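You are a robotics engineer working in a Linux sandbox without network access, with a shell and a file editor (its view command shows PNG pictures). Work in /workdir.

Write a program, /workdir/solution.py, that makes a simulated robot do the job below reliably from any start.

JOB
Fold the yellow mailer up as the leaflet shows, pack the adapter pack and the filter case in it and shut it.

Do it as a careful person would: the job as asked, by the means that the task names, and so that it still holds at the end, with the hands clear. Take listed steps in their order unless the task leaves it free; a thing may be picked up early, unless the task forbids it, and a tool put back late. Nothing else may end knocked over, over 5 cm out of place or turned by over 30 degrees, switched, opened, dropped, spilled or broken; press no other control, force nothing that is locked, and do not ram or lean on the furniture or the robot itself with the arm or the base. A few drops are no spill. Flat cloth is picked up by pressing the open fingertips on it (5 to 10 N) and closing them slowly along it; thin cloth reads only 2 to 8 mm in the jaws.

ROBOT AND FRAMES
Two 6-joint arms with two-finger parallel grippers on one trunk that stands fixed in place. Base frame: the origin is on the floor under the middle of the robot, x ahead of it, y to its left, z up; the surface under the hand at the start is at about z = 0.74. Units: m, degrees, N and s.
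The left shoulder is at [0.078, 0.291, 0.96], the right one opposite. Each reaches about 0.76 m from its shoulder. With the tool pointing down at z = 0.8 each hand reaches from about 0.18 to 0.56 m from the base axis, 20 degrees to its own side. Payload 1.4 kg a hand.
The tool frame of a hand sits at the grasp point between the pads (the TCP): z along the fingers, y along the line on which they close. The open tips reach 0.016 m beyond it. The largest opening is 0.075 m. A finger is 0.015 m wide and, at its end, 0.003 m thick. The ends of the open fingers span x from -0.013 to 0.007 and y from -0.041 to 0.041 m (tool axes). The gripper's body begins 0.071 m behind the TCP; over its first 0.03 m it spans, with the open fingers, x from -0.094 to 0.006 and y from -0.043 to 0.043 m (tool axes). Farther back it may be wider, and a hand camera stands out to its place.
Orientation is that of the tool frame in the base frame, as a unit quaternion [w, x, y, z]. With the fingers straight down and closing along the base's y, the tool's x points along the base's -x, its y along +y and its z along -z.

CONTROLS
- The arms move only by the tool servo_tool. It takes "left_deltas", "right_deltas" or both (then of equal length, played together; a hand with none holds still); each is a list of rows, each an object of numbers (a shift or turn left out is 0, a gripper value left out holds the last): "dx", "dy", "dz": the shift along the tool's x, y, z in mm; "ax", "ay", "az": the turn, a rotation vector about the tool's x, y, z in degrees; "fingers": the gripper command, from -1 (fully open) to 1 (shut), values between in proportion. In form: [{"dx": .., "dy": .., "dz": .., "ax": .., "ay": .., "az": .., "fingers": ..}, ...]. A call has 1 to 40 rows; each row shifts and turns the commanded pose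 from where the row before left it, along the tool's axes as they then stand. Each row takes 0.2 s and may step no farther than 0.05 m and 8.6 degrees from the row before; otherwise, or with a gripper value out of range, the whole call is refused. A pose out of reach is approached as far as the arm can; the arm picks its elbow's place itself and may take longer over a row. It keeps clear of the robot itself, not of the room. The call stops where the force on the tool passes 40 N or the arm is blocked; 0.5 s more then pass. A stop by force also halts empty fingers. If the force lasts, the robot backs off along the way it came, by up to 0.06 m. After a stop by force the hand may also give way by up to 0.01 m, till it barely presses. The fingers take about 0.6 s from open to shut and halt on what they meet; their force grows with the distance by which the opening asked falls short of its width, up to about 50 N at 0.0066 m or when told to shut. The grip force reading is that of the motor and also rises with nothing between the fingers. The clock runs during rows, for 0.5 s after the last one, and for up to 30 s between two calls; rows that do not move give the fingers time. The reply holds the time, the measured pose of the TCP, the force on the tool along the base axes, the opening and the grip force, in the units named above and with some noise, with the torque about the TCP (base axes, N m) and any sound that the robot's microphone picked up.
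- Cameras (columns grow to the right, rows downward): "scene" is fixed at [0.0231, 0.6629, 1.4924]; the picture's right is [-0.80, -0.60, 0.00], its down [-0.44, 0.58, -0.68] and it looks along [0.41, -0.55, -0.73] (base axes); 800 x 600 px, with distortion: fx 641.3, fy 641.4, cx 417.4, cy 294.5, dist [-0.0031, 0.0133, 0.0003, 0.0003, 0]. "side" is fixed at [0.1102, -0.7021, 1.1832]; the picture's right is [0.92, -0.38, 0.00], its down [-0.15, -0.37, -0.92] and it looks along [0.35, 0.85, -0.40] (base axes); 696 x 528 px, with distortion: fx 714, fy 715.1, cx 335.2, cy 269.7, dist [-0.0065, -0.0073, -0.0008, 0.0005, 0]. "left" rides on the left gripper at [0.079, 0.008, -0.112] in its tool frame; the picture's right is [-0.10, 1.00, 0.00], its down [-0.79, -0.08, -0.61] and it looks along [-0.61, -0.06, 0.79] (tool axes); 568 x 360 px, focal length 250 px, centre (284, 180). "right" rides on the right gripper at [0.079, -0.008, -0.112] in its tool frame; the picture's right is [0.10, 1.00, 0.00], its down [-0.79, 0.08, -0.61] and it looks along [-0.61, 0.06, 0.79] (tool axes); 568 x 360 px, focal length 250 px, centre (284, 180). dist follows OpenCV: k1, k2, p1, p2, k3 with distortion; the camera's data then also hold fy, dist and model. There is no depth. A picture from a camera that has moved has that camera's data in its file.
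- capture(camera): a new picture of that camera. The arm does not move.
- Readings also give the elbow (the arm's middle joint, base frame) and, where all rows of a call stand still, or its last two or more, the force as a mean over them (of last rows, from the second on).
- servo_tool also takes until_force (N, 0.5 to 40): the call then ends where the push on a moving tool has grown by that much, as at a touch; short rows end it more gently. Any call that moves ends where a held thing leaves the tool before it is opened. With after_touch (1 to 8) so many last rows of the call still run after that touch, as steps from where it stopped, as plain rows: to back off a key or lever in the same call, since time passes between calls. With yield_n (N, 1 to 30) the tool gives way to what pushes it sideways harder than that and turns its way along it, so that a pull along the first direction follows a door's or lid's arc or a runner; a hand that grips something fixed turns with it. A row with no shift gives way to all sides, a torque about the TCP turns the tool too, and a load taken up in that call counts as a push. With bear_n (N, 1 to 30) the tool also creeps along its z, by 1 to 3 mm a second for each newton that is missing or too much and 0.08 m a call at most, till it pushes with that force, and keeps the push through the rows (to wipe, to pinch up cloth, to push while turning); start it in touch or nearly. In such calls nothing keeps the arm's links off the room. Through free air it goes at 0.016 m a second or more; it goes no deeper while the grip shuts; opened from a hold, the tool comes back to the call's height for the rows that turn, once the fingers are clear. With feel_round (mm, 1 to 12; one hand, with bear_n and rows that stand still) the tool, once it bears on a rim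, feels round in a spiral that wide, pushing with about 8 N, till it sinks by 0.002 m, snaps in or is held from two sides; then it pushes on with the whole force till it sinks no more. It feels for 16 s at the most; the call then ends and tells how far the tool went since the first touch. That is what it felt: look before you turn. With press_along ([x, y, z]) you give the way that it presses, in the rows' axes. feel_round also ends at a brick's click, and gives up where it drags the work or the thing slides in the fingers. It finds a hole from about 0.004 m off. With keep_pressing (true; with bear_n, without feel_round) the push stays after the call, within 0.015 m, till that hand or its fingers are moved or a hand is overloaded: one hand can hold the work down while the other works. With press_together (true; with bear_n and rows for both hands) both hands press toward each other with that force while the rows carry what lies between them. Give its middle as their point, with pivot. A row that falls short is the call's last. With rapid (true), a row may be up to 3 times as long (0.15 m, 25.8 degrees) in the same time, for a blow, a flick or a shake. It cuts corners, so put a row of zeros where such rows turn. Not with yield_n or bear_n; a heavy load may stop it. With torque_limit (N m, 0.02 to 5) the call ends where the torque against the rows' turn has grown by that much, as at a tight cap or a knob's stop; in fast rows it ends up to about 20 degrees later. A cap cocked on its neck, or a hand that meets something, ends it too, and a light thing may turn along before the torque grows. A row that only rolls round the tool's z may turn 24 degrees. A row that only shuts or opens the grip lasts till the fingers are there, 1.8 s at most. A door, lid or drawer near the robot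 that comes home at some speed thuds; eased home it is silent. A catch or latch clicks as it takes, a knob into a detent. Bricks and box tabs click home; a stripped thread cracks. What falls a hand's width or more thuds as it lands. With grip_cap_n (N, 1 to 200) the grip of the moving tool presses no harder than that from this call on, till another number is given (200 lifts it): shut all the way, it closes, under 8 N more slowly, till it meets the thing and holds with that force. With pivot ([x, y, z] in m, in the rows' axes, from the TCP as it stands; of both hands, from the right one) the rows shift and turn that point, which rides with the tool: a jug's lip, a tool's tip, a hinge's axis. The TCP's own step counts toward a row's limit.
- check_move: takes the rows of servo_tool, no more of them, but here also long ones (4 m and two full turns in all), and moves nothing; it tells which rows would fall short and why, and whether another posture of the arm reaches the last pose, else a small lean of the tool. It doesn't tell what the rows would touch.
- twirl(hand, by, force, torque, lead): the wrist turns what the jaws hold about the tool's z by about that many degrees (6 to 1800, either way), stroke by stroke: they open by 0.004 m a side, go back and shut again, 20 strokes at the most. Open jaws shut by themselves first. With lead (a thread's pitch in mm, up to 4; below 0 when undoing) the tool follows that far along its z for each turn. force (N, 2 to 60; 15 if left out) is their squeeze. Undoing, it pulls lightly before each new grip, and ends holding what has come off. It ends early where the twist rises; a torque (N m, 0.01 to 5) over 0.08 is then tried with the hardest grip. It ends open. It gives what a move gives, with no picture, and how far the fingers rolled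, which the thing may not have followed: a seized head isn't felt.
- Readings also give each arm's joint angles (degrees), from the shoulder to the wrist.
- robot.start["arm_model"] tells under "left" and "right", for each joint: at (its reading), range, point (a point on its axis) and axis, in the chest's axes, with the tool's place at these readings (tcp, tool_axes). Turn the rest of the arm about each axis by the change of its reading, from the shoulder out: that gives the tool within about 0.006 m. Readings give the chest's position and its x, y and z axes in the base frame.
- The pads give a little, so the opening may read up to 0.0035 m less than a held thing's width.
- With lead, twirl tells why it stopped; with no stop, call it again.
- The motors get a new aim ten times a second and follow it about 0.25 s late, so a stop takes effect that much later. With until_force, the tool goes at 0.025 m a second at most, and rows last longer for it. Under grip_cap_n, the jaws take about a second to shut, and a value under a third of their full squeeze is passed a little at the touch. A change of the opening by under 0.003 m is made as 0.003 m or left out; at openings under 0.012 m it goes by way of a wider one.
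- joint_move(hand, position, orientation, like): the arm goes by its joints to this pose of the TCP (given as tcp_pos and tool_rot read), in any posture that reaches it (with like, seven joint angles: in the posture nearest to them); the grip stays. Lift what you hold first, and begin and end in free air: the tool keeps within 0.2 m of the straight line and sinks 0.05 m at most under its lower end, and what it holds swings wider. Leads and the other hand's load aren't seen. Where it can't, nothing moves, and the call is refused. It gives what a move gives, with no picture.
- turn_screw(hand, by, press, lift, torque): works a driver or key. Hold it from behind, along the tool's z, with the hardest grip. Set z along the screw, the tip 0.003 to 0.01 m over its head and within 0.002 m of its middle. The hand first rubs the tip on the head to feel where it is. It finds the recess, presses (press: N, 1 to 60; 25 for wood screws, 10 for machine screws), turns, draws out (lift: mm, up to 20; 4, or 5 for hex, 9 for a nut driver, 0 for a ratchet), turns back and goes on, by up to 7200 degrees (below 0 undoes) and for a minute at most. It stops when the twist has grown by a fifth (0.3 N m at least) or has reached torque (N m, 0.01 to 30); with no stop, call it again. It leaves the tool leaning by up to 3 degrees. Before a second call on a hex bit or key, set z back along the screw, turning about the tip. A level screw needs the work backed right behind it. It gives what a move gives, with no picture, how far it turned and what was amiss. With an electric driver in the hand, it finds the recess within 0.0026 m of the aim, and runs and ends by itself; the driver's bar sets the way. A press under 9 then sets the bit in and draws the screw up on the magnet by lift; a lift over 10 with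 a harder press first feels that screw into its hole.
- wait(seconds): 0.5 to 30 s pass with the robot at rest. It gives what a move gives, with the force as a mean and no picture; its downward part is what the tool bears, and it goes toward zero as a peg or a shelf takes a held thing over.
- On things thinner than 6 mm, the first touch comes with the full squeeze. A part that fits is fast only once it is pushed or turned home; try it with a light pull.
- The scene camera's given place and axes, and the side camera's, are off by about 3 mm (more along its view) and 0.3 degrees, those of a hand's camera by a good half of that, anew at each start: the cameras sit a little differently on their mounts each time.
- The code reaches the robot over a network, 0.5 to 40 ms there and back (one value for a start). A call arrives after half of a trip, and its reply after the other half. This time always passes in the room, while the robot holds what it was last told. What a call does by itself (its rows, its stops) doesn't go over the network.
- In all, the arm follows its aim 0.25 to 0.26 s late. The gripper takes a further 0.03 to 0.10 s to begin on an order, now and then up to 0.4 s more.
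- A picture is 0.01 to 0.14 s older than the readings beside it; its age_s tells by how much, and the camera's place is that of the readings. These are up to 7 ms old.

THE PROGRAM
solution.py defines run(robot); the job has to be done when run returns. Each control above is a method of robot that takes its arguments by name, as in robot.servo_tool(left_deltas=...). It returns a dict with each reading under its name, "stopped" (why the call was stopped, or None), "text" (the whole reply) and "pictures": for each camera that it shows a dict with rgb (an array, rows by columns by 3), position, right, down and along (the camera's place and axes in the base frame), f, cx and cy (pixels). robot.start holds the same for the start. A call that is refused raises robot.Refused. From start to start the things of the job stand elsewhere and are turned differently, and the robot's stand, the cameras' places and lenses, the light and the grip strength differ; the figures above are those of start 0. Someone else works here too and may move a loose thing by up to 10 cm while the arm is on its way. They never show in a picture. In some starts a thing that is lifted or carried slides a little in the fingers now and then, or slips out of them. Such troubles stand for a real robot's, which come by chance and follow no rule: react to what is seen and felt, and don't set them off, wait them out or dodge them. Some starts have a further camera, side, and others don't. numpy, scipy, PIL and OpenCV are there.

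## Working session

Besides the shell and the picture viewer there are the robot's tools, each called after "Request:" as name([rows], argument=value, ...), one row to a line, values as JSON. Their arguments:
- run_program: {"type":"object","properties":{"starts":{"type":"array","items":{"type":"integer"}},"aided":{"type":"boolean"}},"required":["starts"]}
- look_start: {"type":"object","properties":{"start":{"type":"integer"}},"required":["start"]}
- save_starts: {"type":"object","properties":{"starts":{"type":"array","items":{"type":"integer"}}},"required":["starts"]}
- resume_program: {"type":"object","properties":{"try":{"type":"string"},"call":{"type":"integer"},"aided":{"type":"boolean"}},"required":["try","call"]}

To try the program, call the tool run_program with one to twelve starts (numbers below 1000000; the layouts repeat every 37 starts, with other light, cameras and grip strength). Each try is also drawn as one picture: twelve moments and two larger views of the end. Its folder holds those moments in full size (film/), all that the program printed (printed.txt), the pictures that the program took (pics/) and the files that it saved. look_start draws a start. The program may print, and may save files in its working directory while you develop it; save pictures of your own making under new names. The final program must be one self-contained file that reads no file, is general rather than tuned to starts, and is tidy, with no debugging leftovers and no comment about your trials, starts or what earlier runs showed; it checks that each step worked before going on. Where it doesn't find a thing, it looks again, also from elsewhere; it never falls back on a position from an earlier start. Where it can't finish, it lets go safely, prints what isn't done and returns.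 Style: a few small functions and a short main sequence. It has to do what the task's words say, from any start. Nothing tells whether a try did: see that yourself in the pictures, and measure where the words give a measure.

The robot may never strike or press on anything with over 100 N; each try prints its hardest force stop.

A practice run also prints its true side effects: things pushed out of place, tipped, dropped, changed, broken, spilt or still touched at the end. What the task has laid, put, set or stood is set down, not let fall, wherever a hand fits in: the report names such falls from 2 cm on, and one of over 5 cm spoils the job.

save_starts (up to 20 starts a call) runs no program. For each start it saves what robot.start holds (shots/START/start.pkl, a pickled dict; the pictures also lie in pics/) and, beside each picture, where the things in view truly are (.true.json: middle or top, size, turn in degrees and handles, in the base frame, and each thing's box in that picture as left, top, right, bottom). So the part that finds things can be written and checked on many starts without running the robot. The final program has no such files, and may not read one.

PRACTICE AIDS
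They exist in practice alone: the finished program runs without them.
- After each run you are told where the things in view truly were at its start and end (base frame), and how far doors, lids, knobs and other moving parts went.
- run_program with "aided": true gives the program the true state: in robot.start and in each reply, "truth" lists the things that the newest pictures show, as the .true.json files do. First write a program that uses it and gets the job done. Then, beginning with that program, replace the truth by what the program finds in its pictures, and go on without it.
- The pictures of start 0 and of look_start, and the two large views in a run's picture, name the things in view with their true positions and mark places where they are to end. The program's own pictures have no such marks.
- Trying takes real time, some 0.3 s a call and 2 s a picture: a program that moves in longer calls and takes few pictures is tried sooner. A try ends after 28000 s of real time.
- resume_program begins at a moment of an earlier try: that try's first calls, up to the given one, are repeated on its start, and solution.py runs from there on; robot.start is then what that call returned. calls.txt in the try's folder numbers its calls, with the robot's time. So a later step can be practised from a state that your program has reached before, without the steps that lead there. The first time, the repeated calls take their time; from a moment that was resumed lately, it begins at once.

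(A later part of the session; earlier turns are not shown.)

Request:
run_program(starts=[2237,2239,2240,2251,2224,2228,2235,2238,2241,2243,2246,2247])

```text
start 2237: the program ran to its end; ended at 615 s after 311 calls; force stops 0; side effects: none; picture: runs/103_start2237/film.png
truly, at the start (base frame, m): yellow mailer middle [0.366, 0.257, 0.741], turned -103.0 degrees; adapter pack middle [0.347, -0.202, 0.753], turned 171.0 degrees; yellow mailer inside top [0.37, 0.256, 0.743], turned -103.0 degrees; filter case middle [0.362, -0.113, 0.752], turned 171.0 degrees; yellow mailer front wall middle [0.282, 0.276, 0.741], turned to 0.0 degrees (shut 90.0, open 0.0); yellow mailer right front ear middle [0.259, 0.169, 0.741], turned to -0.0 degrees (shut 90.0, open 0.0); yellow mailer right outer wall middle [0.34, 0.141, 0.741], turned to -0.0 degrees (shut 90.0, open 0.0); yellow mailer left front ear middle [0.307, 0.383, 0.741], turned to -0.0 degrees (shut 90.0, open 0.0); yellow mailer back wall middle [0.451, 0.238, 0.741], turned to -0.0 degrees (shut 90.0, open 0.0); yellow mailer right wall top middle [0.333, 0.108, 0.741], turned to 0.0 degrees (shut 90.0, open 0.0); yellow mailer left outer wall middle [0.393, 0.373, 0.741], turned to -0.0 degrees (shut 90.0, open 0.0); yellow mailer right back ear middle [0.426, 0.131, 0.741], turned to 0.0 degrees (shut 90.0, open 0.0); yellow mailer right inner wall middle [0.325, 0.076, 0.741], turned to 0.0 degrees (shut 90.0, open 0.0); yellow mailer left wall top middle [0.4, 0.406, 0.741], turned to 0.0 degrees (shut 90.0, open 0.0); yellow mailer left back ear middle [0.474, 0.346, 0.741], turned to 0.0 degrees (shut 90.0, open 0.0); yellow mailer left inner wall middle [0.407, 0.439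, 0.741], turned to 0.0 degrees (shut 90.0, open 0.0)
truly, at the end (base frame, m): yellow mailer middle [0.414, 0.161, 0.741], turned -80.0 degrees; adapter pack middle [0.404, 0.195, 0.752], turned 102.0 degrees; yellow mailer inside top [0.418, 0.162, 0.743], turned -80.0 degrees; filter case middle [0.423, 0.126, 0.751], turned -169.0 degrees; yellow mailer right wall top middle [0.429, 0.077, 0.803], turned to 82.3 degrees (shut 90.0, open 0.0); yellow mailer left wall top middle [0.399, 0.245, 0.803], turned to 82.8 degrees (shut 90.0, open 0.0); yellow mailer right front ear middle [0.398, 0.072, 0.771], turned to 89.5 degrees (shut 90.0, open 0.0); yellow mailer left front ear middle [0.368, 0.239, 0.771], turned to 89.5 degrees (shut 90.0, open 0.0); yellow mailer right outer wall middle [0.43, 0.074, 0.772], turned to 89.6 degrees (shut 90.0, open 0.0); yellow mailer left outer wall middle [0.399, 0.248, 0.772], turned to 89.6 degrees (shut 90.0, open 0.0); yellow mailer right lid wing middle [0.428, 0.086, 0.778], turned to 90.7 degrees (shut 90.0, open 0.0); yellow mailer right inner wall middle [0.428, 0.081, 0.773], turned to 96.9 degrees (shut 90.0, open 0.0); yellow mailer left inner wall middle [0.4, 0.241, 0.773], turned to 96.5 degrees (shut 90.0, open 0.0); yellow mailer left lid wing middle [0.402, 0.234, 0.778], turned to 98.1 degrees (shut 90.0, open 0.0); yellow mailer right back ear middle [0.459, 0.083, 0.77], turned to 89.5 degrees (shut 90.0, open 0.0); yellow mailer left back ear middle [0.43, 0.25, 0.77], turned to 89.5 degrees (shut 90.0, open 0.0)
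truly, parts that move: yellow mailer front wall turns from 90 (shut) to 0 (open) degrees: 0 at the start, 0 to 141.2 on the way, 89.2 at the end; yellow mailer right front ear turns from 90 (shut) to 0 (open) degrees: -0 at the start, -13.1 to 143.4 on the way, 89.5 at the end; yellow mailer right outer wall turns from 90 (shut) to 0 (open) degrees: -0 at the start, -0.1 to 90.4 on the way, 89.6 at the end; yellow mailer left front ear turns from 90 (shut) to 0 (open) degrees: -0 at the start, -13.1 to 142.6 on the way, 89.5 at the end; yellow mailer back wall turns from 90 (shut) to 0 (open) degrees: -0 at the start, -0.4 to 153.2 on the way, 91.2 at the end; yellow mailer right wall top turns from 90 (shut) to 0 (open) degrees: 0 at the start, -0.6 to 99.3 on the way, 82.3 at the end; yellow mailer left outer wall turns from 90 (shut) to 0 (open) degrees: -0 at the start, -0 to 90.4 on the way, 89.6 at the end; yellow mailer right back ear turns from 90 (shut) to 0 (open) degrees: 0 at the start, -48.4 to 140.4 on the way, 89.5 at the end
The mailer is folded, packed and shut.

start 2239: the program ran to its end; ended at 615 s after 303 calls; force stops 0; side effects: none; picture: runs/103_start2239/film.png
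truly, at the start (base frame, m): yellow mailer middle [0.453, 0.165, 0.741], turned -54.0 degrees; adapter pack middle [0.422, -0.237, 0.753], turned -129.0 degrees; yellow mailer inside top [0.456, 0.167, 0.743], turned -54.0 degrees; filter case middle [0.352, -0.181, 0.752], turned -129.0 degrees; yellow mailer left inner wall middle [0.343, 0.315, 0.741], turned to 0.0 degrees (shut 90.0, open 0.0); yellow mailer left wall top middle [0.363, 0.288, 0.741], turned to 0.0 degrees (shut 90.0, open 0.0); goods tray middle [0.387, -0.209, 0.746], turned -129.0 degrees; yellow mailer left back ear middle [0.457, 0.304, 0.741], turned to 0.0 degrees (shut 90.0, open 0.0); yellow mailer right front ear middle [0.449, 0.025, 0.741], turned to -0.0 degrees (shut 90.0, open 0.0); yellow mailer left outer wall middle [0.383, 0.261, 0.741], turned to -0.0 degrees (shut 90.0, open 0.0); yellow mailer left lid wing middle [0.534, 0.347, 0.741], turned to 0.0 degrees (shut 90.0, open 0.0); yellow mailer front wall middle [0.383, 0.114, 0.741], turned to 0.0 degrees (shut 90.0, open 0.0); yellow mailer left front ear middle [0.319, 0.203, 0.741], turned to -0.0 degrees (shut 90.0, open 0.0); yellow mailer right outer wall middle [0.523, 0.069, 0.741], turned to -0.0 degrees (shut 90.0, open 0.0); yellow mailer right wall top middle [0.543, 0.041, 0.741], turned to 0.0 degrees (shut 90.0, open 0.0); yellow mailer right inner wall middle [0.563, 0.014, 0.741], turned to 0.0 degrees (shut 90.0, open 0.0)
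truly, at the end (base frame, m): yellow mailer middle [0.399, 0.141, 0.741], turned -78.0 degrees; adapter pack middle [0.387, 0.179, 0.752], turned -76.0 degrees; yellow mailer inside top [0.403, 0.142, 0.743], turned -78.0 degrees; filter case middle [0.408, 0.112, 0.751], turned -166.0 degrees; yellow mailer left wall top middle [0.381, 0.225, 0.803], turned to 83.3 degrees (shut 90.0, open 0.0); yellow mailer right wall top middle [0.417, 0.058, 0.803], turned to 82.9 degrees (shut 90.0, open 0.0); yellow mailer left front ear middle [0.35, 0.218, 0.771], turned to 89.5 degrees (shut 90.0, open 0.0); yellow mailer right front ear middle [0.385, 0.052, 0.771], turned to 89.5 degrees (shut 90.0, open 0.0); yellow mailer left outer wall middle [0.381, 0.228, 0.772], turned to 89.6 degrees (shut 90.0, open 0.0); yellow mailer left lid wing middle [0.384, 0.217, 0.778], turned to 89.3 degrees (shut 90.0, open 0.0); yellow mailer left inner wall middle [0.382, 0.221, 0.773], turned to 96.0 degrees (shut 90.0, open 0.0); yellow mailer right outer wall middle [0.417, 0.055, 0.772], turned to 89.6 degrees (shut 90.0, open 0.0); yellow mailer right lid wing middle [0.415, 0.067, 0.778], turned to 90.9 degrees (shut 90.0, open 0.0); yellow mailer right inner wall middle [0.416, 0.062, 0.773], turned to 96.4 degrees (shut 90.0, open 0.0); yellow mailer left back ear middle [0.412, 0.231, 0.77], turned to 89.5 degrees (shut 90.0, open 0.0); yellow mailer right back ear middle [0.447, 0.064, 0.77], turned to 89.5 degrees (shut 90.0, open 0.0)
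truly, parts that move: yellow mailer left inner wall turns from 90 (shut) to 0 (open) degrees: 0 at the start, 0 to 110.1 on the way, 96 at the end; yellow mailer left wall top turns from 90 (shut) to 0 (open) degrees: 0 at the start, -0.5 to 99.1 on the way, 83.3 at the end; yellow mailer left back ear turns from 90 (shut) to 0 (open) degrees: 0 at the start, -53 to 138.4 on the way, 89.5 at the end; yellow mailer right front ear turns from 90 (shut) to 0 (open) degrees: -0 at the start, -11.5 to 144.6 on the way, 89.5 at the end; yellow mailer left outer wall turns from 90 (shut) to 0 (open) degrees: -0 at the start, -0.1 to 90.4 on the way, 89.6 at the end; yellow mailer left lid wing turns from 90 (shut) to 0 (open) degrees: 0 at the start, 0 to 150 on the way, 89.3 at the end; yellow mailer front wall turns from 90 (shut) to 0 (open) degrees: 0 at the start, 0 to 140.4 on the way, 89.2 at the end; yellow mailer left front ear turns from 90 (shut) to 0 (open) degrees: -0 at the start, -11.5 to 143.9 on the way, 89.5 at the end
The mailer is folded, packed and shut.

start 2240: the program ran to its end; ended at 431 s after 218 calls; force stops 0; side effects: none; picture: runs/103_start2240/film.png
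truly, at the start (base frame, m): yellow mailer middle [0.402, 0.088, 0.741], turned -115.0 degrees; adapter pack middle [0.421, -0.221, 0.753], turned -84.0 degrees; yellow mailer inside top [0.405, 0.087, 0.743], turned -115.0 degrees; filter case middle [0.331, -0.23, 0.752], turned -84.0 degrees; goods tray middle [0.376, -0.225, 0.746], turned -84.0 degrees; yellow mailer right inner wall middle [0.323, -0.08, 0.741], turned to 0.0 degrees (shut 90.0, open 0.0); yellow mailer right wall top middle [0.337, -0.05, 0.741], turned to 0.0 degrees (shut 90.0, open 0.0); yellow mailer right back ear middle [0.433, -0.048, 0.741], turned to 0.0 degrees (shut 90.0, open 0.0); yellow mailer right outer wall middle [0.351, -0.019, 0.741], turned to -0.0 degrees (shut 90.0, open 0.0); yellow mailer right lid wing middle [0.516, -0.075, 0.741], turned to 0.0 degrees (shut 90.0, open 0.0); yellow mailer right front ear middle [0.278, 0.025, 0.741], turned to -0.0 degrees (shut 90.0, open 0.0); yellow mailer left front ear middle [0.371, 0.224, 0.741], turned to -0.0 degrees (shut 90.0, open 0.0); yellow mailer back wall middle [0.481, 0.051, 0.741], turned to -0.0 degrees (shut 90.0, open 0.0); yellow mailer lid middle [0.558, 0.015, 0.741], turned to -0.0 degrees (shut 90.0, open 0.0); yellow mailer left inner wall middle [0.481, 0.257, 0.741], turned to 0.0 degrees (shut 90.0, open 0.0); yellow mailer front wall middle [0.323, 0.125, 0.741], turned to 0.0 degrees (shut 90.0, open 0.0)
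truly, at the end (base frame, m): yellow mailer middle [0.388, 0.128, 0.741], turned -85.0 degrees; adapter pack middle [0.421, -0.221, 0.753], turned -84.0 degrees; yellow mailer inside top [0.392, 0.129, 0.743], turned -85.0 degrees; filter case middle [0.331, -0.23, 0.752], turned -84.0 degrees; yellow mailer tuck flap middle [0.459, 0.135, 0.939], turned to -0.3 degrees (shut 90.0, open 0.0); yellow mailer right lid wing middle [0.462, 0.035, 0.858], turned to 0.1 degrees (shut 90.0, open 0.0); yellow mailer lid middle [0.453, 0.134, 0.857], turned to -0.2 degrees (shut 90.0, open 0.0); yellow mailer left lid wing middle [0.444, 0.233, 0.858], turned to 0.3 degrees (shut 90.0, open 0.0); yellow mailer right front ear middle [0.361, 0.038, 0.773], turned to 84.5 degrees (shut 90.0, open 0.0); yellow mailer left inner wall middle [0.373, 0.292, 0.776], turned to -8.1 degrees (shut 90.0, open 0.0); yellow mailer right back ear middle [0.43, 0.044, 0.772], turned to 82.4 degrees (shut 90.0, open 0.0); yellow mailer front wall middle [0.328, 0.123, 0.771], turned to 83.3 degrees (shut 90.0, open 0.0); yellow mailer left front ear middle [0.335, 0.228, 0.772], turned to 39.9 degrees (shut 90.0, open 0.0); yellow mailer right outer wall middle [0.399, 0.01, 0.742], turned to 0.3 degrees (shut 90.0, open 0.0); yellow mailer right wall top middle [0.402, -0.024, 0.742], turned to -0.4 degrees (shut 90.0, open 0.0); yellow mailer left wall top middle [0.374, 0.278, 0.746], turned to 71.7 degrees (shut 90.0, open 0.0)
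truly, parts that move: yellow mailer right inner wall turns from 90 (shut) to 0 (open) degrees: 0 at the start, 0 to 0.6 on the way, 0.4 at the end; yellow mailer right wall top turns from 90 (shut) to 0 (open) degrees: 0 at the start, -0.5 to 0.1 on the way, -0.4 at the end; yellow mailer right back ear turns from 90 (shut) to 0 (open) degrees: 0 at the start, -51.1 to 140 on the way, 82.4 at the end; yellow mailer right outer wall turns from 90 (shut) to 0 (open) degrees: -0 at the start, -0.1 to 0.9 on the way, 0.3 at the end; yellow mailer right lid wing turns from 90 (shut) to 0 (open) degrees: 0 at the start, 0 to 0.1 on the way, 0.1 at the end; yellow mailer right front ear turns from 90 (shut) to 0 (open) degrees: -0 at the start, -10.3 to 142.6 on the way, 84.5 at the end; yellow mailer left front ear turns from 90 (shut) to 0 (open) degrees: -0 at the start, -10.3 to 125.6 on the way, 39.9 at the end; yellow mailer back wall turns from 90 (shut) to 0 (open) degrees: -0 at the start, -0.2 to 154 on the way, 85.8 at the end
Stopped: the mailer is not to be made out. Not done: lock sides, pack goods, fold lid flaps, shut

start 2251: the program ran to its end; ended at 700 s after 346 calls; force stops 0; side effects: none; picture: runs/103_start2251/film.png
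truly, at the start (base frame, m): yellow mailer middle [0.318, 0.261, 0.741], turned -56.0 degrees; adapter pack middle [0.538, -0.079, 0.753], turned -115.0 degrees; yellow mailer inside top [0.321, 0.263, 0.743], turned -56.0 degrees; filter case middle [0.456, -0.041, 0.752], turned -115.0 degrees; yellow mailer front wall middle [0.246, 0.213, 0.741], turned to 0.0 degrees (shut 90.0, open 0.0); yellow mailer back wall middle [0.39, 0.309, 0.741], turned to -0.0 degrees (shut 90.0, open 0.0); yellow mailer left outer wall middle [0.252, 0.36, 0.741], turned to -0.0 degrees (shut 90.0, open 0.0); yellow mailer left front ear middle [0.186, 0.305, 0.741], turned to -0.0 degrees (shut 90.0, open 0.0); yellow mailer right outer wall middle [0.384, 0.162, 0.741], turned to -0.0 degrees (shut 90.0, open 0.0); yellow mailer left back ear middle [0.328, 0.4, 0.741], turned to 0.0 degrees (shut 90.0, open 0.0); yellow mailer left wall top middle [0.233, 0.388, 0.741], turned to 0.0 degrees (shut 90.0, open 0.0); yellow mailer right front ear middle [0.307, 0.122, 0.741], turned to -0.0 degrees (shut 90.0, open 0.0); yellow mailer right back ear middle [0.45, 0.217, 0.741], turned to 0.0 degrees (shut 90.0, open 0.0); yellow mailer right wall top middle [0.402, 0.134, 0.741], turned to 0.0 degrees (shut 90.0, open 0.0); yellow mailer left inner wall middle [0.215, 0.416, 0.741], turned to 0.0 degrees (shut 90.0, open 0.0); yellow mailer lid middle [0.462, 0.356, 0.741], turned to -0.0 degrees (shut 90.0, open 0.0)
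truly, at the end (base frame, m): yellow mailer middle [0.406, 0.137, 0.741], turned -84.0 degrees; adapter pack middle [0.396, 0.172, 0.752], turned -84.0 degrees; yellow mailer inside top [0.41, 0.138, 0.743], turned -84.0 degrees; filter case middle [0.411, 0.104, 0.751], turned -174.0 degrees; yellow mailer right lid wing middle [0.41, 0.061, 0.816], turned to 90.5 degrees (shut 90.0, open 0.0); yellow mailer left lid wing middle [0.395, 0.211, 0.816], turned to 96.8 degrees (shut 90.0, open 0.0); yellow mailer right wall top middle [0.414, 0.053, 0.803], turned to 82.8 degrees (shut 90.0, open 0.0); yellow mailer tuck flap middle [0.345, 0.131, 0.856], turned to 53.9 degrees (shut 90.0, open 0.0); yellow mailer left wall top middle [0.397, 0.222, 0.803], turned to 83.0 degrees (shut 90.0, open 0.0); yellow mailer right front ear middle [0.384, 0.05, 0.77], turned to 89.5 degrees (shut 90.0, open 0.0); yellow mailer right outer wall middle [0.415, 0.049, 0.772], turned to 89.6 degrees (shut 90.0, open 0.0); yellow mailer right inner wall middle [0.414, 0.056, 0.773], turned to 96.4 degrees (shut 90.0, open 0.0); yellow mailer left outer wall middle [0.396, 0.225, 0.772], turned to 89.6 degrees (shut 90.0, open 0.0); yellow mailer left inner wall middle [0.397, 0.218, 0.773], turned to 96.3 degrees (shut 90.0, open 0.0); yellow mailer lid middle [0.415, 0.138, 0.834], turned to 54.1 degrees (shut 90.0, open 0.0); yellow mailer right back ear middle [0.445, 0.056, 0.77], turned to 89.5 degrees (shut 90.0, open 0.0)
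truly, parts that move: yellow mailer front wall turns from 90 (shut) to 0 (open) degrees: 0 at the start, 0 to 138.9 on the way, 91 at the end; yellow mailer back wall turns from 90 (shut) to 0 (open) degrees: -0 at the start, -0.2 to 155 on the way, 91.2 at the end; yellow mailer left outer wall turns from 90 (shut) to 0 (open) degrees: -0 at the start, -0 to 90.4 on the way, 89.6 at the end; yellow mailer left front ear turns from 90 (shut) to 0 (open) degrees: -0 at the start, -8.3 to 140.7 on the way, 89.5 at the end; yellow mailer right outer wall turns from 90 (shut) to 0 (open) degrees: -0 at the start, -0.1 to 90.4 on the way, 89.6 at the end; yellow mailer left back ear turns from 90 (shut) to 0 (open) degrees: 0 at the start, -53.9 to 141.4 on the way, 89.5 at the end; yellow mailer left wall top turns from 90 (shut) to 0 (open) degrees: 0 at the start, -0.2 to 99.2 on the way, 83 at the end; yellow mailer right front ear turns from 90 (shut) to 0 (open) degrees: -0 at the start, -8.3 to 142.8 on the way, 89.5 at the end
Stopped: could not shut the lid. Not done: shut

start 2224: the program ran to its end; ended at 634 s after 325 calls; force stops 0; side effects: shirt basket was pushed out of place; picture: runs/103_start2224/film.png
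truly, at the start (base frame, m): yellow mailer middle [0.317, 0.136, 0.741], turned -151.0 degrees; adapter pack middle [0.286, -0.217, 0.753], turned 14.0 degrees; yellow mailer inside top [0.319, 0.133, 0.743], turned -151.0 degrees; filter case middle [0.308, -0.305, 0.752], turned 14.0 degrees; yellow mailer back wall middle [0.36, 0.06, 0.741], turned to -0.0 degrees (shut 90.0, open 0.0); yellow mailer front wall middle [0.275, 0.212, 0.741], turned to 0.0 degrees (shut 90.0, open 0.0); yellow mailer right outer wall middle [0.214, 0.078, 0.741], turned to -0.0 degrees (shut 90.0, open 0.0); yellow mailer right back ear middle [0.264, 0.007, 0.741], turned to 0.0 degrees (shut 90.0, open 0.0); yellow mailer left outer wall middle [0.421, 0.194, 0.741], turned to -0.0 degrees (shut 90.0, open 0.0); yellow mailer right front ear middle [0.179, 0.157, 0.741], turned to -0.0 degrees (shut 90.0, open 0.0); yellow mailer right wall top middle [0.184, 0.061, 0.741], turned to 0.0 degrees (shut 90.0, open 0.0); yellow mailer left back ear middle [0.455, 0.115, 0.741], turned to 0.0 degrees (shut 90.0, open 0.0); yellow mailer left front ear middle [0.371, 0.265, 0.741], turned to -0.0 degrees (shut 90.0, open 0.0); yellow mailer right lid wing middle [0.316, -0.064, 0.741], turned to 0.0 degrees (shut 90.0, open 0.0); goods tray middle [0.297, -0.261, 0.746], turned 14.0 degrees; yellow mailer left wall top middle [0.45, 0.211, 0.741], turned to 0.0 degrees (shut 90.0, open 0.0)
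truly, at the end (base frame, m): yellow mailer middle [0.414, 0.139, 0.741], turned -79.0 degrees; adapter pack middle [0.407, 0.175, 0.752], turned -80.0 degrees; yellow mailer inside top [0.418, 0.14, 0.743], turned -79.0 degrees; filter case middle [0.416, 0.107, 0.751], turned 101.0 degrees; yellow mailer left wall top middle [0.398, 0.223, 0.803], turned to 83.1 degrees (shut 90.0, open 0.0); yellow mailer right wall top middle [0.429, 0.055, 0.803], turned to 82.6 degrees (shut 90.0, open 0.0); yellow mailer left front ear middle [0.367, 0.217, 0.771], turned to 89.5 degrees (shut 90.0, open 0.0); yellow mailer right front ear middle [0.398, 0.049, 0.771], turned to 89.5 degrees (shut 90.0, open 0.0); yellow mailer left outer wall middle [0.397, 0.226, 0.772], turned to 89.6 degrees (shut 90.0, open 0.0); yellow mailer right outer wall middle [0.43, 0.052, 0.772], turned to 89.6 degrees (shut 90.0, open 0.0); yellow mailer left lid wing middle [0.4, 0.215, 0.778], turned to 89.0 degrees (shut 90.0, open 0.0); yellow mailer right lid wing middle [0.428, 0.065, 0.778], turned to 94.2 degrees (shut 90.0, open 0.0); yellow mailer left inner wall middle [0.399, 0.219, 0.773], turned to 96.2 degrees (shut 90.0, open 0.0); yellow mailer right inner wall middle [0.429, 0.059, 0.773], turned to 96.7 degrees (shut 90.0, open 0.0); yellow mailer left back ear middle [0.428, 0.228, 0.77], turned to 89.5 degrees (shut 90.0, open 0.0); yellow mailer right back ear middle [0.46, 0.061, 0.77], turned to 89.5 degrees (shut 90.0, open 0.0)
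truly, parts that move: yellow mailer back wall turns from 90 (shut) to 0 (open) degrees: -0 at the start, -0.2 to 155.7 on the way, 91.2 at the end; yellow mailer front wall turns from 90 (shut) to 0 (open) degrees: 0 at the start, 0 to 140.9 on the way, 89.2 at the end; yellow mailer right outer wall turns from 90 (shut) to 0 (open) degrees: -0 at the start, -0.1 to 90.4 on the way, 89.6 at the end; yellow mailer right back ear turns from 90 (shut) to 0 (open) degrees: 0 at the start, -57.2 to 142.2 on the way, 89.5 at the end; yellow mailer left outer wall turns from 90 (shut) to 0 (open) degrees: -0 at the start, -0 to 90.4 on the way, 89.6 at the end; yellow mailer right front ear turns from 90 (shut) to 0 (open) degrees: -0 at the start, -12.4 to 145 on the way, 89.5 at the end; yellow mailer right wall top turns from 90 (shut) to 0 (open) degrees: 0 at the start, -0.6 to 99.6 on the way, 82.6 at the end; yellow mailer left back ear turns from 90 (shut) to 0 (open) degrees: 0 at the start, -56.6 to 143.6 on the way, 89.5 at the end
The mailer is folded, packed and shut.

start 2228: the program ran to its end; ended at 662 s after 324 calls; force stops 0; side effects: none; picture: runs/103_start2228/film.png
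truly, at the start (base frame, m): yellow mailer middle [0.346, 0.073, 0.741], turned -89.0 degrees; adapter pack middle [0.252, -0.227, 0.753], turned 44.0 degrees; yellow mailer inside top [0.35, 0.073, 0.743], turned -89.0 degrees; filter case middle [0.314, -0.291, 0.752], turned 44.0 degrees; goods tray middle [0.283, -0.259, 0.746], turned 44.0 degrees; yellow mailer front wall middle [0.259, 0.071, 0.741], turned to 0.0 degrees (shut 90.0, open 0.0); yellow mailer right front ear middle [0.263, -0.039, 0.741], turned to -0.0 degrees (shut 90.0, open 0.0); yellow mailer left front ear middle [0.257, 0.181, 0.741], turned to -0.0 degrees (shut 90.0, open 0.0); yellow mailer right inner wall middle [0.35, -0.113, 0.741], turned to 0.0 degrees (shut 90.0, open 0.0); yellow mailer right outer wall middle [0.349, -0.046, 0.741], turned to -0.0 degrees (shut 90.0, open 0.0); yellow mailer left outer wall middle [0.343, 0.192, 0.741], turned to -0.0 degrees (shut 90.0, open 0.0); yellow mailer right wall top middle [0.349, -0.08, 0.741], turned to 0.0 degrees (shut 90.0, open 0.0); yellow mailer back wall middle [0.433, 0.075, 0.741], turned to -0.0 degrees (shut 90.0, open 0.0); yellow mailer left wall top middle [0.342, 0.226, 0.741], turned to 0.0 degrees (shut 90.0, open 0.0); yellow mailer right back ear middle [0.434, -0.035, 0.741], turned to 0.0 degrees (shut 90.0, open 0.0); yellow mailer left back ear middle [0.429, 0.185, 0.741], turned to 0.0 degrees (shut 90.0, open 0.0)
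truly, at the end (base frame, m): yellow mailer middle [0.421, 0.14, 0.741], turned -79.0 degrees; adapter pack middle [0.41, 0.173, 0.752], turned -74.0 degrees; yellow mailer inside top [0.425, 0.141, 0.743], turned -79.0 degrees; filter case middle [0.422, 0.106, 0.751], turned 13.0 degrees; yellow mailer left wall top middle [0.405, 0.224, 0.803], turned to 83.4 degrees (shut 90.0, open 0.0); yellow mailer right wall top middle [0.438, 0.057, 0.803], turned to 82.9 degrees (shut 90.0, open 0.0); yellow mailer left front ear middle [0.373, 0.217, 0.771], turned to 89.5 degrees (shut 90.0, open 0.0); yellow mailer right front ear middle [0.407, 0.05, 0.771], turned to 89.5 degrees (shut 90.0, open 0.0); yellow mailer left outer wall middle [0.404, 0.227, 0.772], turned to 89.6 degrees (shut 90.0, open 0.0); yellow mailer right outer wall middle [0.439, 0.053, 0.772], turned to 89.6 degrees (shut 90.0, open 0.0); yellow mailer left lid wing middle [0.407, 0.214, 0.778], turned to 94.2 degrees (shut 90.0, open 0.0); yellow mailer right lid wing middle [0.437, 0.064, 0.778], turned to 89.0 degrees (shut 90.0, open 0.0); yellow mailer left inner wall middle [0.405, 0.22, 0.773], turned to 95.9 degrees (shut 90.0, open 0.0); yellow mailer right inner wall middle [0.438, 0.06, 0.773], turned to 96.4 degrees (shut 90.0, open 0.0); yellow mailer left back ear middle [0.435, 0.23, 0.77], turned to 89.5 degrees (shut 90.0, open 0.0); yellow mailer right back ear middle [0.469, 0.063, 0.77], turned to 89.5 degrees (shut 90.0, open 0.0)
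truly, parts that move: yellow mailer front wall turns from 90 (shut) to 0 (open) degrees: 0 at the start, 0 to 138.9 on the way, 89.2 at the end; yellow mailer right front ear turns from 90 (shut) to 0 (open) degrees: -0 at the start, -8.3 to 144.9 on the way, 89.5 at the end; yellow mailer left front ear turns from 90 (shut) to 0 (open) degrees: -0 at the start, -8.3 to 139.5 on the way, 89.5 at the end; yellow mailer right inner wall turns from 90 (shut) to 0 (open) degrees: 0 at the start, 0 to 110.2 on the way, 96.4 at the end; yellow mailer right outer wall turns from 90 (shut) to 0 (open) degrees: -0 at the start, -0.1 to 90.4 on the way, 89.6 at the end; yellow mailer left outer wall turns from 90 (shut) to 0 (open) degrees: -0 at the start, -0 to 90.4 on the way, 89.6 at the end; yellow mailer right wall top turns from 90 (shut) to 0 (open) degrees: 0 at the start, -0.6 to 99.5 on the way, 82.9 at the end; yellow mailer back wall turns from 90 (shut) to 0 (open) degrees: -0 at the start, -0.2 to 153.3 on the way, 91.2 at the end
The mailer is folded, packed and shut.

start 2235: the program ran to its end; ended at 634 s after 319 calls; force stops 0; side effects: none; picture: runs/103_start2235/film.png
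truly, at the start (base frame, m): yellow mailer middle [0.417, 0.052, 0.741], turned -146.0 degrees; adapter pack middle [0.485, -0.379, 0.753], turned -107.0 degrees; yellow mailer inside top [0.419, 0.048, 0.743], turned -146.0 degrees; filter case middle [0.399, -0.352, 0.752], turned -107.0 degrees; goods tray middle [0.442, -0.366, 0.746], turned -107.0 degrees; yellow mailer left front ear middle [0.461, 0.184, 0.741], turned to -0.0 degrees (shut 90.0, open 0.0); yellow mailer front wall middle [0.369, 0.124, 0.741], turned to 0.0 degrees (shut 90.0, open 0.0); yellow mailer right front ear middle [0.278, 0.062, 0.741], turned to -0.0 degrees (shut 90.0, open 0.0); yellow mailer left outer wall middle [0.516, 0.118, 0.741], turned to -0.0 degrees (shut 90.0, open 0.0); yellow mailer left wall top middle [0.544, 0.137, 0.741], turned to 0.0 degrees (shut 90.0, open 0.0); yellow mailer left inner wall middle [0.572, 0.155, 0.741], turned to 0.0 degrees (shut 90.0, open 0.0)
truly, at the end (base frame, m): yellow mailer middle [0.425, 0.137, 0.741], turned -81.0 degrees; yellow mailer inside top [0.429, 0.137, 0.743], turned -81.0 degrees; yellow mailer right wall top middle [0.439, 0.052, 0.803], turned to 82.4 degrees (shut 90.0, open 0.0); yellow mailer left wall top middle [0.411, 0.221, 0.803], turned to 83.6 degrees (shut 90.0, open 0.0); yellow mailer right front ear middle [0.407, 0.047, 0.771], turned to 89.5 degrees (shut 90.0, open 0.0); yellow mailer left front ear middle [0.38, 0.215, 0.771], turned to 89.5 degrees (shut 90.0, open 0.0); yellow mailer right outer wall middle [0.439, 0.049, 0.772], turned to 89.6 degrees (shut 90.0, open 0.0); yellow mailer left outer wall middle [0.411, 0.224, 0.772], turned to 89.6 degrees (shut 90.0, open 0.0); yellow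 mailer left lid wing middle [0.413, 0.212, 0.778], turned to 92.0 degrees (shut 90.0, open 0.0); yellow mailer right lid wing middle [0.438, 0.063, 0.778], turned to 96.0 degrees (shut 90.0, open 0.0); yellow mailer right inner wall middle [0.438, 0.056, 0.773], turned to 96.8 degrees (shut 90.0, open 0.0); yellow mailer left inner wall middle [0.412, 0.217, 0.773], turned to 95.7 degrees (shut 90.0, open 0.0); yellow mailer right back ear middle [0.469, 0.058, 0.77], turned to 89.5 degrees (shut 90.0, open 0.0); yellow mailer left back ear middle [0.442, 0.226, 0.77], turned to 89.5 degrees (shut 90.0, open 0.0); yellow mailer lid middle [0.425, 0.137, 0.8], turned to 91.2 degrees (shut 90.0, open 0.0); yellow mailer front wall middle [0.369, 0.127, 0.772], turned to 89.2 degrees (shut 90.0, open 0.0)
truly, parts that move: yellow mailer left front ear turns from 90 (shut) to 0 (open) degrees: -0 at the start, -13.6 to 142.8 on the way, 89.5 at the end; yellow mailer front wall turns from 90 (shut) to 0 (open) degrees: 0 at the start, 0 to 141.4 on the way, 89.2 at the end; yellow mailer right front ear turns from 90 (shut) to 0 (open) degrees: -0 at the start, -13.6 to 143.7 on the way, 89.5 at the end; yellow mailer left outer wall turns from 90 (shut) to 0 (open) degrees: -0 at the start, -0.1 to 90.4 on the way, 89.6 at the end; yellow mailer left wall top turns from 90 (shut) to 0 (open) degrees: 0 at the start, -0.6 to 99.3 on the way, 83.6 at the end; yellow mailer left inner wall turns from 90 (shut) to 0 (open) degrees: 0 at the start, -0.1 to 105.4 on the way, 95.7 at the end; yellow mailer right lid wing turns from 90 (shut) to 0 (open) degrees: 0 at the start, 0 to 161.2 on the way, 96 at the end; yellow mailer right back ear turns from 90 (shut) to 0 (open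) degrees: 0 at the start, -58.4 to 143.8 on the way, 89.5 at the end
The mailer is folded, packed and shut.

start 2238: the program ran to its end; ended at 623 s after 311 calls; force stops 0; side effects: none; picture: runs/103_start2238/film.png
truly, at the start (base frame, m): yellow mailer middle [0.438, 0.139, 0.741], turned -117.0 degrees; adapter pack middle [0.598, -0.159, 0.753], turned -113.0 degrees; yellow mailer inside top [0.441, 0.137, 0.743], turned -117.0 degrees; filter case middle [0.515, -0.124, 0.752], turned -113.0 degrees; yellow mailer front wall middle [0.361, 0.179, 0.741], turned to 0.0 degrees (shut 90.0, open 0.0); yellow mailer right front ear middle [0.311, 0.08, 0.741], turned to -0.0 degrees (shut 90.0, open 0.0); yellow mailer left front ear middle [0.412, 0.276, 0.741], turned to -0.0 degrees (shut 90.0, open 0.0); yellow mailer right outer wall middle [0.383, 0.033, 0.741], turned to -0.0 degrees (shut 90.0, open 0.0); yellow mailer right wall top middle [0.368, 0.003, 0.741], turned to 0.0 degrees (shut 90.0, open 0.0); yellow mailer right inner wall middle [0.352, -0.027, 0.741], turned to 0.0 degrees (shut 90.0, open 0.0); yellow mailer left outer wall middle [0.492, 0.245, 0.741], turned to -0.0 degrees (shut 90.0, open 0.0); yellow mailer back wall middle [0.515, 0.099, 0.741], turned to -0.0 degrees (shut 90.0, open 0.0); yellow mailer left wall top middle [0.508, 0.275, 0.741], turned to 0.0 degrees (shut 90.0, open 0.0); yellow mailer right back ear middle [0.463, 0.002, 0.741], turned to 0.0 degrees (shut 90.0, open 0.0); yellow mailer left inner wall middle [0.523, 0.304, 0.741], turned to 0.0 degrees (shut 90.0, open 0.0); yellow mailer left back ear middle [0.564, 0.197, 0.741], turned to 0.0 degrees (shut 90.0, open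 0.0)
truly, at the end (base frame, m): yellow mailer middle [0.415, 0.135, 0.741], turned -81.0 degrees; adapter pack middle [0.405, 0.172, 0.752], turned -79.0 degrees; yellow mailer inside top [0.419, 0.136, 0.743], turned -81.0 degrees; filter case middle [0.423, 0.104, 0.751], turned -170.0 degrees; yellow mailer right wall top middle [0.428, 0.051, 0.803], turned to 83.6 degrees (shut 90.0, open 0.0); yellow mailer left wall top middle [0.402, 0.22, 0.803], turned to 83.7 degrees (shut 90.0, open 0.0); yellow mailer right front ear middle [0.396, 0.047, 0.771], turned to 89.5 degrees (shut 90.0, open 0.0); yellow mailer left front ear middle [0.371, 0.215, 0.771], turned to 89.5 degrees (shut 90.0, open 0.0); yellow mailer right outer wall middle [0.428, 0.048, 0.772], turned to 89.6 degrees (shut 90.0, open 0.0); yellow mailer right lid wing middle [0.427, 0.061, 0.778], turned to 94.0 degrees (shut 90.0, open 0.0); yellow mailer left outer wall middle [0.402, 0.223, 0.772], turned to 89.6 degrees (shut 90.0, open 0.0); yellow mailer right inner wall middle [0.427, 0.055, 0.773], turned to 95.7 degrees (shut 90.0, open 0.0); yellow mailer left lid wing middle [0.404, 0.211, 0.778], turned to 91.0 degrees (shut 90.0, open 0.0); yellow mailer left inner wall middle [0.403, 0.216, 0.773], turned to 95.6 degrees (shut 90.0, open 0.0); yellow mailer right back ear middle [0.458, 0.056, 0.77], turned to 89.5 degrees (shut 90.0, open 0.0); yellow mailer left back ear middle [0.433, 0.224, 0.77], turned to 89.5 degrees (shut 90.0, open 0.0)
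truly, parts that move: yellow mailer front wall turns from 90 (shut) to 0 (open) degrees: 0 at the start, 0 to 141.7 on the way, 89.2 at the end; yellow mailer right front ear turns from 90 (shut) to 0 (open) degrees: -0 at the start, -14.2 to 145.8 on the way, 89.5 at the end; yellow mailer left front ear turns from 90 (shut) to 0 (open) degrees: -0 at the start, -14.2 to 142.4 on the way, 89.5 at the end; yellow mailer right outer wall turns from 90 (shut) to 0 (open) degrees: -0 at the start, -0.1 to 90.4 on the way, 89.6 at the end; yellow mailer right wall top turns from 90 (shut) to 0 (open) degrees: 0 at the start, -0.6 to 99.6 on the way, 83.6 at the end; yellow mailer right inner wall turns from 90 (shut) to 0 (open) degrees: 0 at the start, 0 to 110.3 on the way, 95.7 at the end; yellow mailer left outer wall turns from 90 (shut) to 0 (open) degrees: -0 at the start, -0 to 90.4 on the way, 89.6 at the end; yellow mailer back wall turns from 90 (shut) to 0 (open) degrees: -0 at the start, -0.4 to 152.5 on the way, 91.2 at the end
The mailer is folded, packed and shut.

start 2241: the program ran to its end; ended at 590 s after 290 calls; force stops 0; side effects: none; picture: runs/103_start2241/film.png
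truly, at the start (base frame, m): yellow mailer middle [0.411, 0.141, 0.741], turned -121.0 degrees; adapter pack middle [0.388, -0.247, 0.753], turned 0.0 degrees; yellow mailer inside top [0.414, 0.139, 0.743], turned -121.0 degrees; filter case middle [0.389, -0.337, 0.752], turned 0.0 degrees; yellow mailer right front ear middle [0.281, 0.09, 0.741], turned to -0.0 degrees (shut 90.0, open 0.0); yellow mailer front wall middle [0.337, 0.185, 0.741], turned to 0.0 degrees (shut 90.0, open 0.0); yellow mailer right outer wall middle [0.35, 0.038, 0.741], turned to -0.0 degrees (shut 90.0, open 0.0); yellow mailer right wall top middle [0.333, 0.009, 0.741], turned to 0.0 degrees (shut 90.0, open 0.0); yellow mailer right inner wall middle [0.316, -0.02, 0.741], turned to 0.0 degrees (shut 90.0, open 0.0); yellow mailer right back ear middle [0.429, 0.002, 0.741], turned to 0.0 degrees (shut 90.0, open 0.0); yellow mailer left front ear middle [0.393, 0.279, 0.741], turned to -0.0 degrees (shut 90.0, open 0.0); yellow mailer back wall middle [0.486, 0.096, 0.741], turned to -0.0 degrees (shut 90.0, open 0.0); yellow mailer left outer wall middle [0.472, 0.243, 0.741], turned to -0.0 degrees (shut 90.0, open 0.0); yellow mailer left wall top middle [0.489, 0.272, 0.741], turned to 0.0 degrees (shut 90.0, open 0.0); yellow mailer left back ear middle [0.541, 0.191, 0.741], turned to 0.0 degrees (shut 90.0, open 0.0); yellow mailer right lid wing middle [0.509, -0.033, 0.741], turned to 0.0 degrees (shut 90.0, open 0.0)
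truly, at the end (base frame, m): yellow mailer middle [0.408, 0.148, 0.741], turned -82.0 degrees; adapter pack middle [0.404, 0.184, 0.752], turned -82.0 degrees; yellow mailer inside top [0.412, 0.148, 0.743], turned -82.0 degrees; filter case middle [0.412, 0.113, 0.751], turned 8.0 degrees; yellow mailer right wall top middle [0.42, 0.063, 0.803], turned to 82.1 degrees (shut 90.0, open 0.0); yellow mailer left wall top middle [0.397, 0.232, 0.803], turned to 83.9 degrees (shut 90.0, open 0.0); yellow mailer right front ear middle [0.388, 0.059, 0.771], turned to 89.5 degrees (shut 90.0, open 0.0); yellow mailer left front ear middle [0.365, 0.228, 0.771], turned to 89.5 degrees (shut 90.0, open 0.0); yellow mailer right outer wall middle [0.42, 0.06, 0.772], turned to 89.6 degrees (shut 90.0, open 0.0); yellow mailer left outer wall middle [0.397, 0.236, 0.772], turned to 89.6 degrees (shut 90.0, open 0.0); yellow mailer right lid wing middle [0.419, 0.072, 0.778], turned to 91.0 degrees (shut 90.0, open 0.0); yellow mailer left lid wing middle [0.399, 0.225, 0.778], turned to 89.0 degrees (shut 90.0, open 0.0); yellow mailer right inner wall middle [0.42, 0.067, 0.773], turned to 97.1 degrees (shut 90.0, open 0.0); yellow mailer left inner wall middle [0.397, 0.229, 0.773], turned to 95.4 degrees (shut 90.0, open 0.0); yellow mailer left back ear middle [0.428, 0.236, 0.77], turned to 89.5 degrees (shut 90.0, open 0.0); yellow mailer right back ear middle [0.451, 0.068, 0.77], turned to 89.5 degrees (shut 90.0, open 0.0)
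truly, parts that move: yellow mailer right front ear turns from 90 (shut) to 0 (open) degrees: -0 at the start, -11.7 to 144.2 on the way, 89.5 at the end; yellow mailer front wall turns from 90 (shut) to 0 (open) degrees: 0 at the start, 0 to 140.5 on the way, 89.2 at the end; yellow mailer right outer wall turns from 90 (shut) to 0 (open) degrees: -0 at the start, -0 to 90.4 on the way, 89.6 at the end; yellow mailer right wall top turns from 90 (shut) to 0 (open) degrees: 0 at the start, -0.5 to 98.1 on the way, 82.1 at the end; yellow mailer right inner wall turns from 90 (shut) to 0 (open) degrees: 0 at the start, 0 to 109.8 on the way, 97.1 at the end; yellow mailer right back ear turns from 90 (shut) to 0 (open) degrees: 0 at the start, -52.6 to 138.7 on the way, 89.5 at the end; yellow mailer left front ear turns from 90 (shut) to 0 (open) degrees: -0 at the start, -11.7 to 143.4 on the way, 89.5 at the end; yellow mailer back wall turns from 90 (shut) to 0 (open) degrees: -0 at the start, -0.2 to 154.4 on the way, 91.2 at the end
The mailer is folded, packed and shut.

start 2243: the program ran to its end; ended at 584 s after 280 calls; force stops 0; side effects: none; picture: runs/103_start2243/film.png
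truly, at the start (base frame, m): yellow mailer middle [0.416, 0.181, 0.741], turned -84.0 degrees; adapter pack middle [0.428, -0.169, 0.753], turned 6.0 degrees; yellow mailer inside top [0.42, 0.182, 0.743], turned -84.0 degrees; filter case middle [0.437, -0.258, 0.752], turned 6.0 degrees; yellow mailer front wall middle [0.329, 0.172, 0.741], turned to 0.0 degrees (shut 90.0, open 0.0); yellow mailer right front ear middle [0.342, 0.063, 0.741], turned to -0.0 degrees (shut 90.0, open 0.0); yellow mailer right outer wall middle [0.428, 0.063, 0.741], turned to -0.0 degrees (shut 90.0, open 0.0); yellow mailer left front ear middle [0.319, 0.282, 0.741], turned to -0.0 degrees (shut 90.0, open 0.0); yellow mailer right wall top middle [0.431, 0.029, 0.741], turned to 0.0 degrees (shut 90.0, open 0.0); yellow mailer right inner wall middle [0.435, -0.004, 0.741], turned to 0.0 degrees (shut 90.0, open 0.0); yellow mailer left outer wall middle [0.403, 0.3, 0.741], turned to -0.0 degrees (shut 90.0, open 0.0); yellow mailer back wall middle [0.502, 0.19, 0.741], turned to -0.0 degrees (shut 90.0, open 0.0); yellow mailer right back ear middle [0.512, 0.081, 0.741], turned to 0.0 degrees (shut 90.0, open 0.0); yellow mailer left wall top middle [0.4, 0.333, 0.741], turned to 0.0 degrees (shut 90.0, open 0.0); yellow mailer left back ear middle [0.49, 0.299, 0.741], turned to 0.0 degrees (shut 90.0, open 0.0); yellow mailer left inner wall middle [0.397, 0.366, 0.741], turned to 0.0 degrees (shut 90.0, open 0.0)
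truly, at the end (base frame, m): yellow mailer middle [0.413, 0.152, 0.741], turned -82.0 degrees; adapter pack middle [0.408, 0.187, 0.752], turned -81.0 degrees; yellow mailer inside top [0.417, 0.152, 0.743], turned -82.0 degrees; filter case middle [0.422, 0.119, 0.751], turned 9.0 degrees; yellow mailer right wall top middle [0.424, 0.067, 0.803], turned to 82.2 degrees (shut 90.0, open 0.0); yellow mailer left wall top middle [0.401, 0.236, 0.803], turned to 83.2 degrees (shut 90.0, open 0.0); yellow mailer right front ear middle [0.392, 0.063, 0.771], turned to 89.5 degrees (shut 90.0, open 0.0); yellow mailer left front ear middle [0.369, 0.232, 0.771], turned to 89.5 degrees (shut 90.0, open 0.0); yellow mailer right outer wall middle [0.425, 0.064, 0.772], turned to 89.6 degrees (shut 90.0, open 0.0); yellow mailer left outer wall middle [0.401, 0.239, 0.772], turned to 89.6 degrees (shut 90.0, open 0.0); yellow mailer right lid wing middle [0.423, 0.077, 0.778], turned to 93.4 degrees (shut 90.0, open 0.0); yellow mailer left lid wing middle [0.403, 0.228, 0.778], turned to 89.0 degrees (shut 90.0, open 0.0); yellow mailer right inner wall middle [0.424, 0.071, 0.773], turned to 97.1 degrees (shut 90.0, open 0.0); yellow mailer left inner wall middle [0.402, 0.232, 0.773], turned to 96.0 degrees (shut 90.0, open 0.0); yellow mailer right back ear middle [0.455, 0.071, 0.77], turned to 89.5 degrees (shut 90.0, open 0.0); yellow mailer left back ear middle [0.432, 0.24, 0.77], turned to 89.5 degrees (shut 90.0, open 0.0)
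truly, parts that move: yellow mailer front wall turns from 90 (shut) to 0 (open) degrees: 0 at the start, 0 to 140.9 on the way, 89.2 at the end; yellow mailer right front ear turns from 90 (shut) to 0 (open) degrees: -0 at the start, -12.6 to 141.5 on the way, 89.5 at the end; yellow mailer right outer wall turns from 90 (shut) to 0 (open) degrees: -0 at the start, -0.4 to 90.4 on the way, 89.6 at the end; yellow mailer left front ear turns from 90 (shut) to 0 (open) degrees: -0 at the start, -12.6 to 141.6 on the way, 89.5 at the end; yellow mailer right wall top turns from 90 (shut) to 0 (open) degrees: 0 at the start, -0.5 to 99.5 on the way, 82.2 at the end; yellow mailer right inner wall turns from 90 (shut) to 0 (open) degrees: 0 at the start, 0 to 105 on the way, 97.1 at the end; yellow mailer left outer wall turns from 90 (shut) to 0 (open) degrees: -0 at the start, -0.1 to 90.4 on the way, 89.6 at the end; yellow mailer back wall turns from 90 (shut) to 0 (open) degrees: -0 at the start, -0.2 to 155.6 on the way, 91.2 at the end
The mailer is folded, packed and shut.

start 2246: the program ran to its end; ended at 657 s after 324 calls; force stops 0; side effects: none; picture: runs/103_start2246/film.png
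truly, at the start (base frame, m): yellow mailer middle [0.467, 0.241, 0.741], turned -67.0 degrees; adapter pack middle [0.483, -0.104, 0.753], turned -85.0 degrees; yellow mailer inside top [0.471, 0.243, 0.743], turned -67.0 degrees; filter case middle [0.394, -0.112, 0.752], turned -85.0 degrees; yellow mailer left front ear middle [0.345, 0.308, 0.741], turned to -0.0 degrees (shut 90.0, open 0.0); yellow mailer front wall middle [0.387, 0.207, 0.741], turned to 0.0 degrees (shut 90.0, open 0.0); yellow mailer left outer wall middle [0.42, 0.35, 0.741], turned to -0.0 degrees (shut 90.0, open 0.0); yellow mailer left wall top middle [0.406, 0.381, 0.741], turned to 0.0 degrees (shut 90.0, open 0.0); yellow mailer left inner wall middle [0.393, 0.412, 0.741], turned to 0.0 degrees (shut 90.0, open 0.0); yellow mailer right front ear middle [0.432, 0.106, 0.741], turned to -0.0 degrees (shut 90.0, open 0.0); yellow mailer left back ear middle [0.502, 0.376, 0.741], turned to 0.0 degrees (shut 90.0, open 0.0); yellow mailer back wall middle [0.547, 0.276, 0.741], turned to -0.0 degrees (shut 90.0, open 0.0); yellow mailer right outer wall middle [0.514, 0.132, 0.741], turned to -0.0 degrees (shut 90.0, open 0.0); yellow mailer right wall top middle [0.528, 0.101, 0.741], turned to 0.0 degrees (shut 90.0, open 0.0); yellow mailer right back ear middle [0.589, 0.174, 0.741], turned to 0.0 degrees (shut 90.0, open 0.0); yellow mailer right inner wall middle [0.541, 0.07, 0.741], turned to 0.0 degrees (shut 90.0, open 0.0)
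truly, at the end (base frame, m): yellow mailer middle [0.404, 0.138, 0.741], turned -83.0 degrees; adapter pack middle [0.397, 0.174, 0.752], turned -82.0 degrees; yellow mailer inside top [0.408, 0.139, 0.743], turned -83.0 degrees; filter case middle [0.413, 0.102, 0.751], turned -82.0 degrees; yellow mailer right wall top middle [0.414, 0.054, 0.803], turned to 82.0 degrees (shut 90.0, open 0.0); yellow mailer left wall top middle [0.394, 0.223, 0.803], turned to 83.4 degrees (shut 90.0, open 0.0); yellow mailer right front ear middle [0.382, 0.05, 0.771], turned to 89.5 degrees (shut 90.0, open 0.0); yellow mailer left front ear middle [0.362, 0.219, 0.771], turned to 89.5 degrees (shut 90.0, open 0.0); yellow mailer right outer wall middle [0.414, 0.05, 0.772], turned to 89.6 degrees (shut 90.0, open 0.0); yellow mailer right lid wing middle [0.414, 0.062, 0.778], turned to 90.5 degrees (shut 90.0, open 0.0); yellow mailer right inner wall middle [0.413, 0.057, 0.773], turned to 97.2 degrees (shut 90.0, open 0.0); yellow mailer left outer wall middle [0.393, 0.226, 0.772], turned to 89.6 degrees (shut 90.0, open 0.0); yellow mailer left lid wing middle [0.396, 0.213, 0.778], turned to 95.1 degrees (shut 90.0, open 0.0); yellow mailer left inner wall middle [0.394, 0.219, 0.773], turned to 95.9 degrees (shut 90.0, open 0.0); yellow mailer right back ear middle [0.445, 0.057, 0.77], turned to 89.5 degrees (shut 90.0, open 0.0); yellow mailer left back ear middle [0.425, 0.226, 0.77], turned to 89.5 degrees (shut 90.0, open 0.0)
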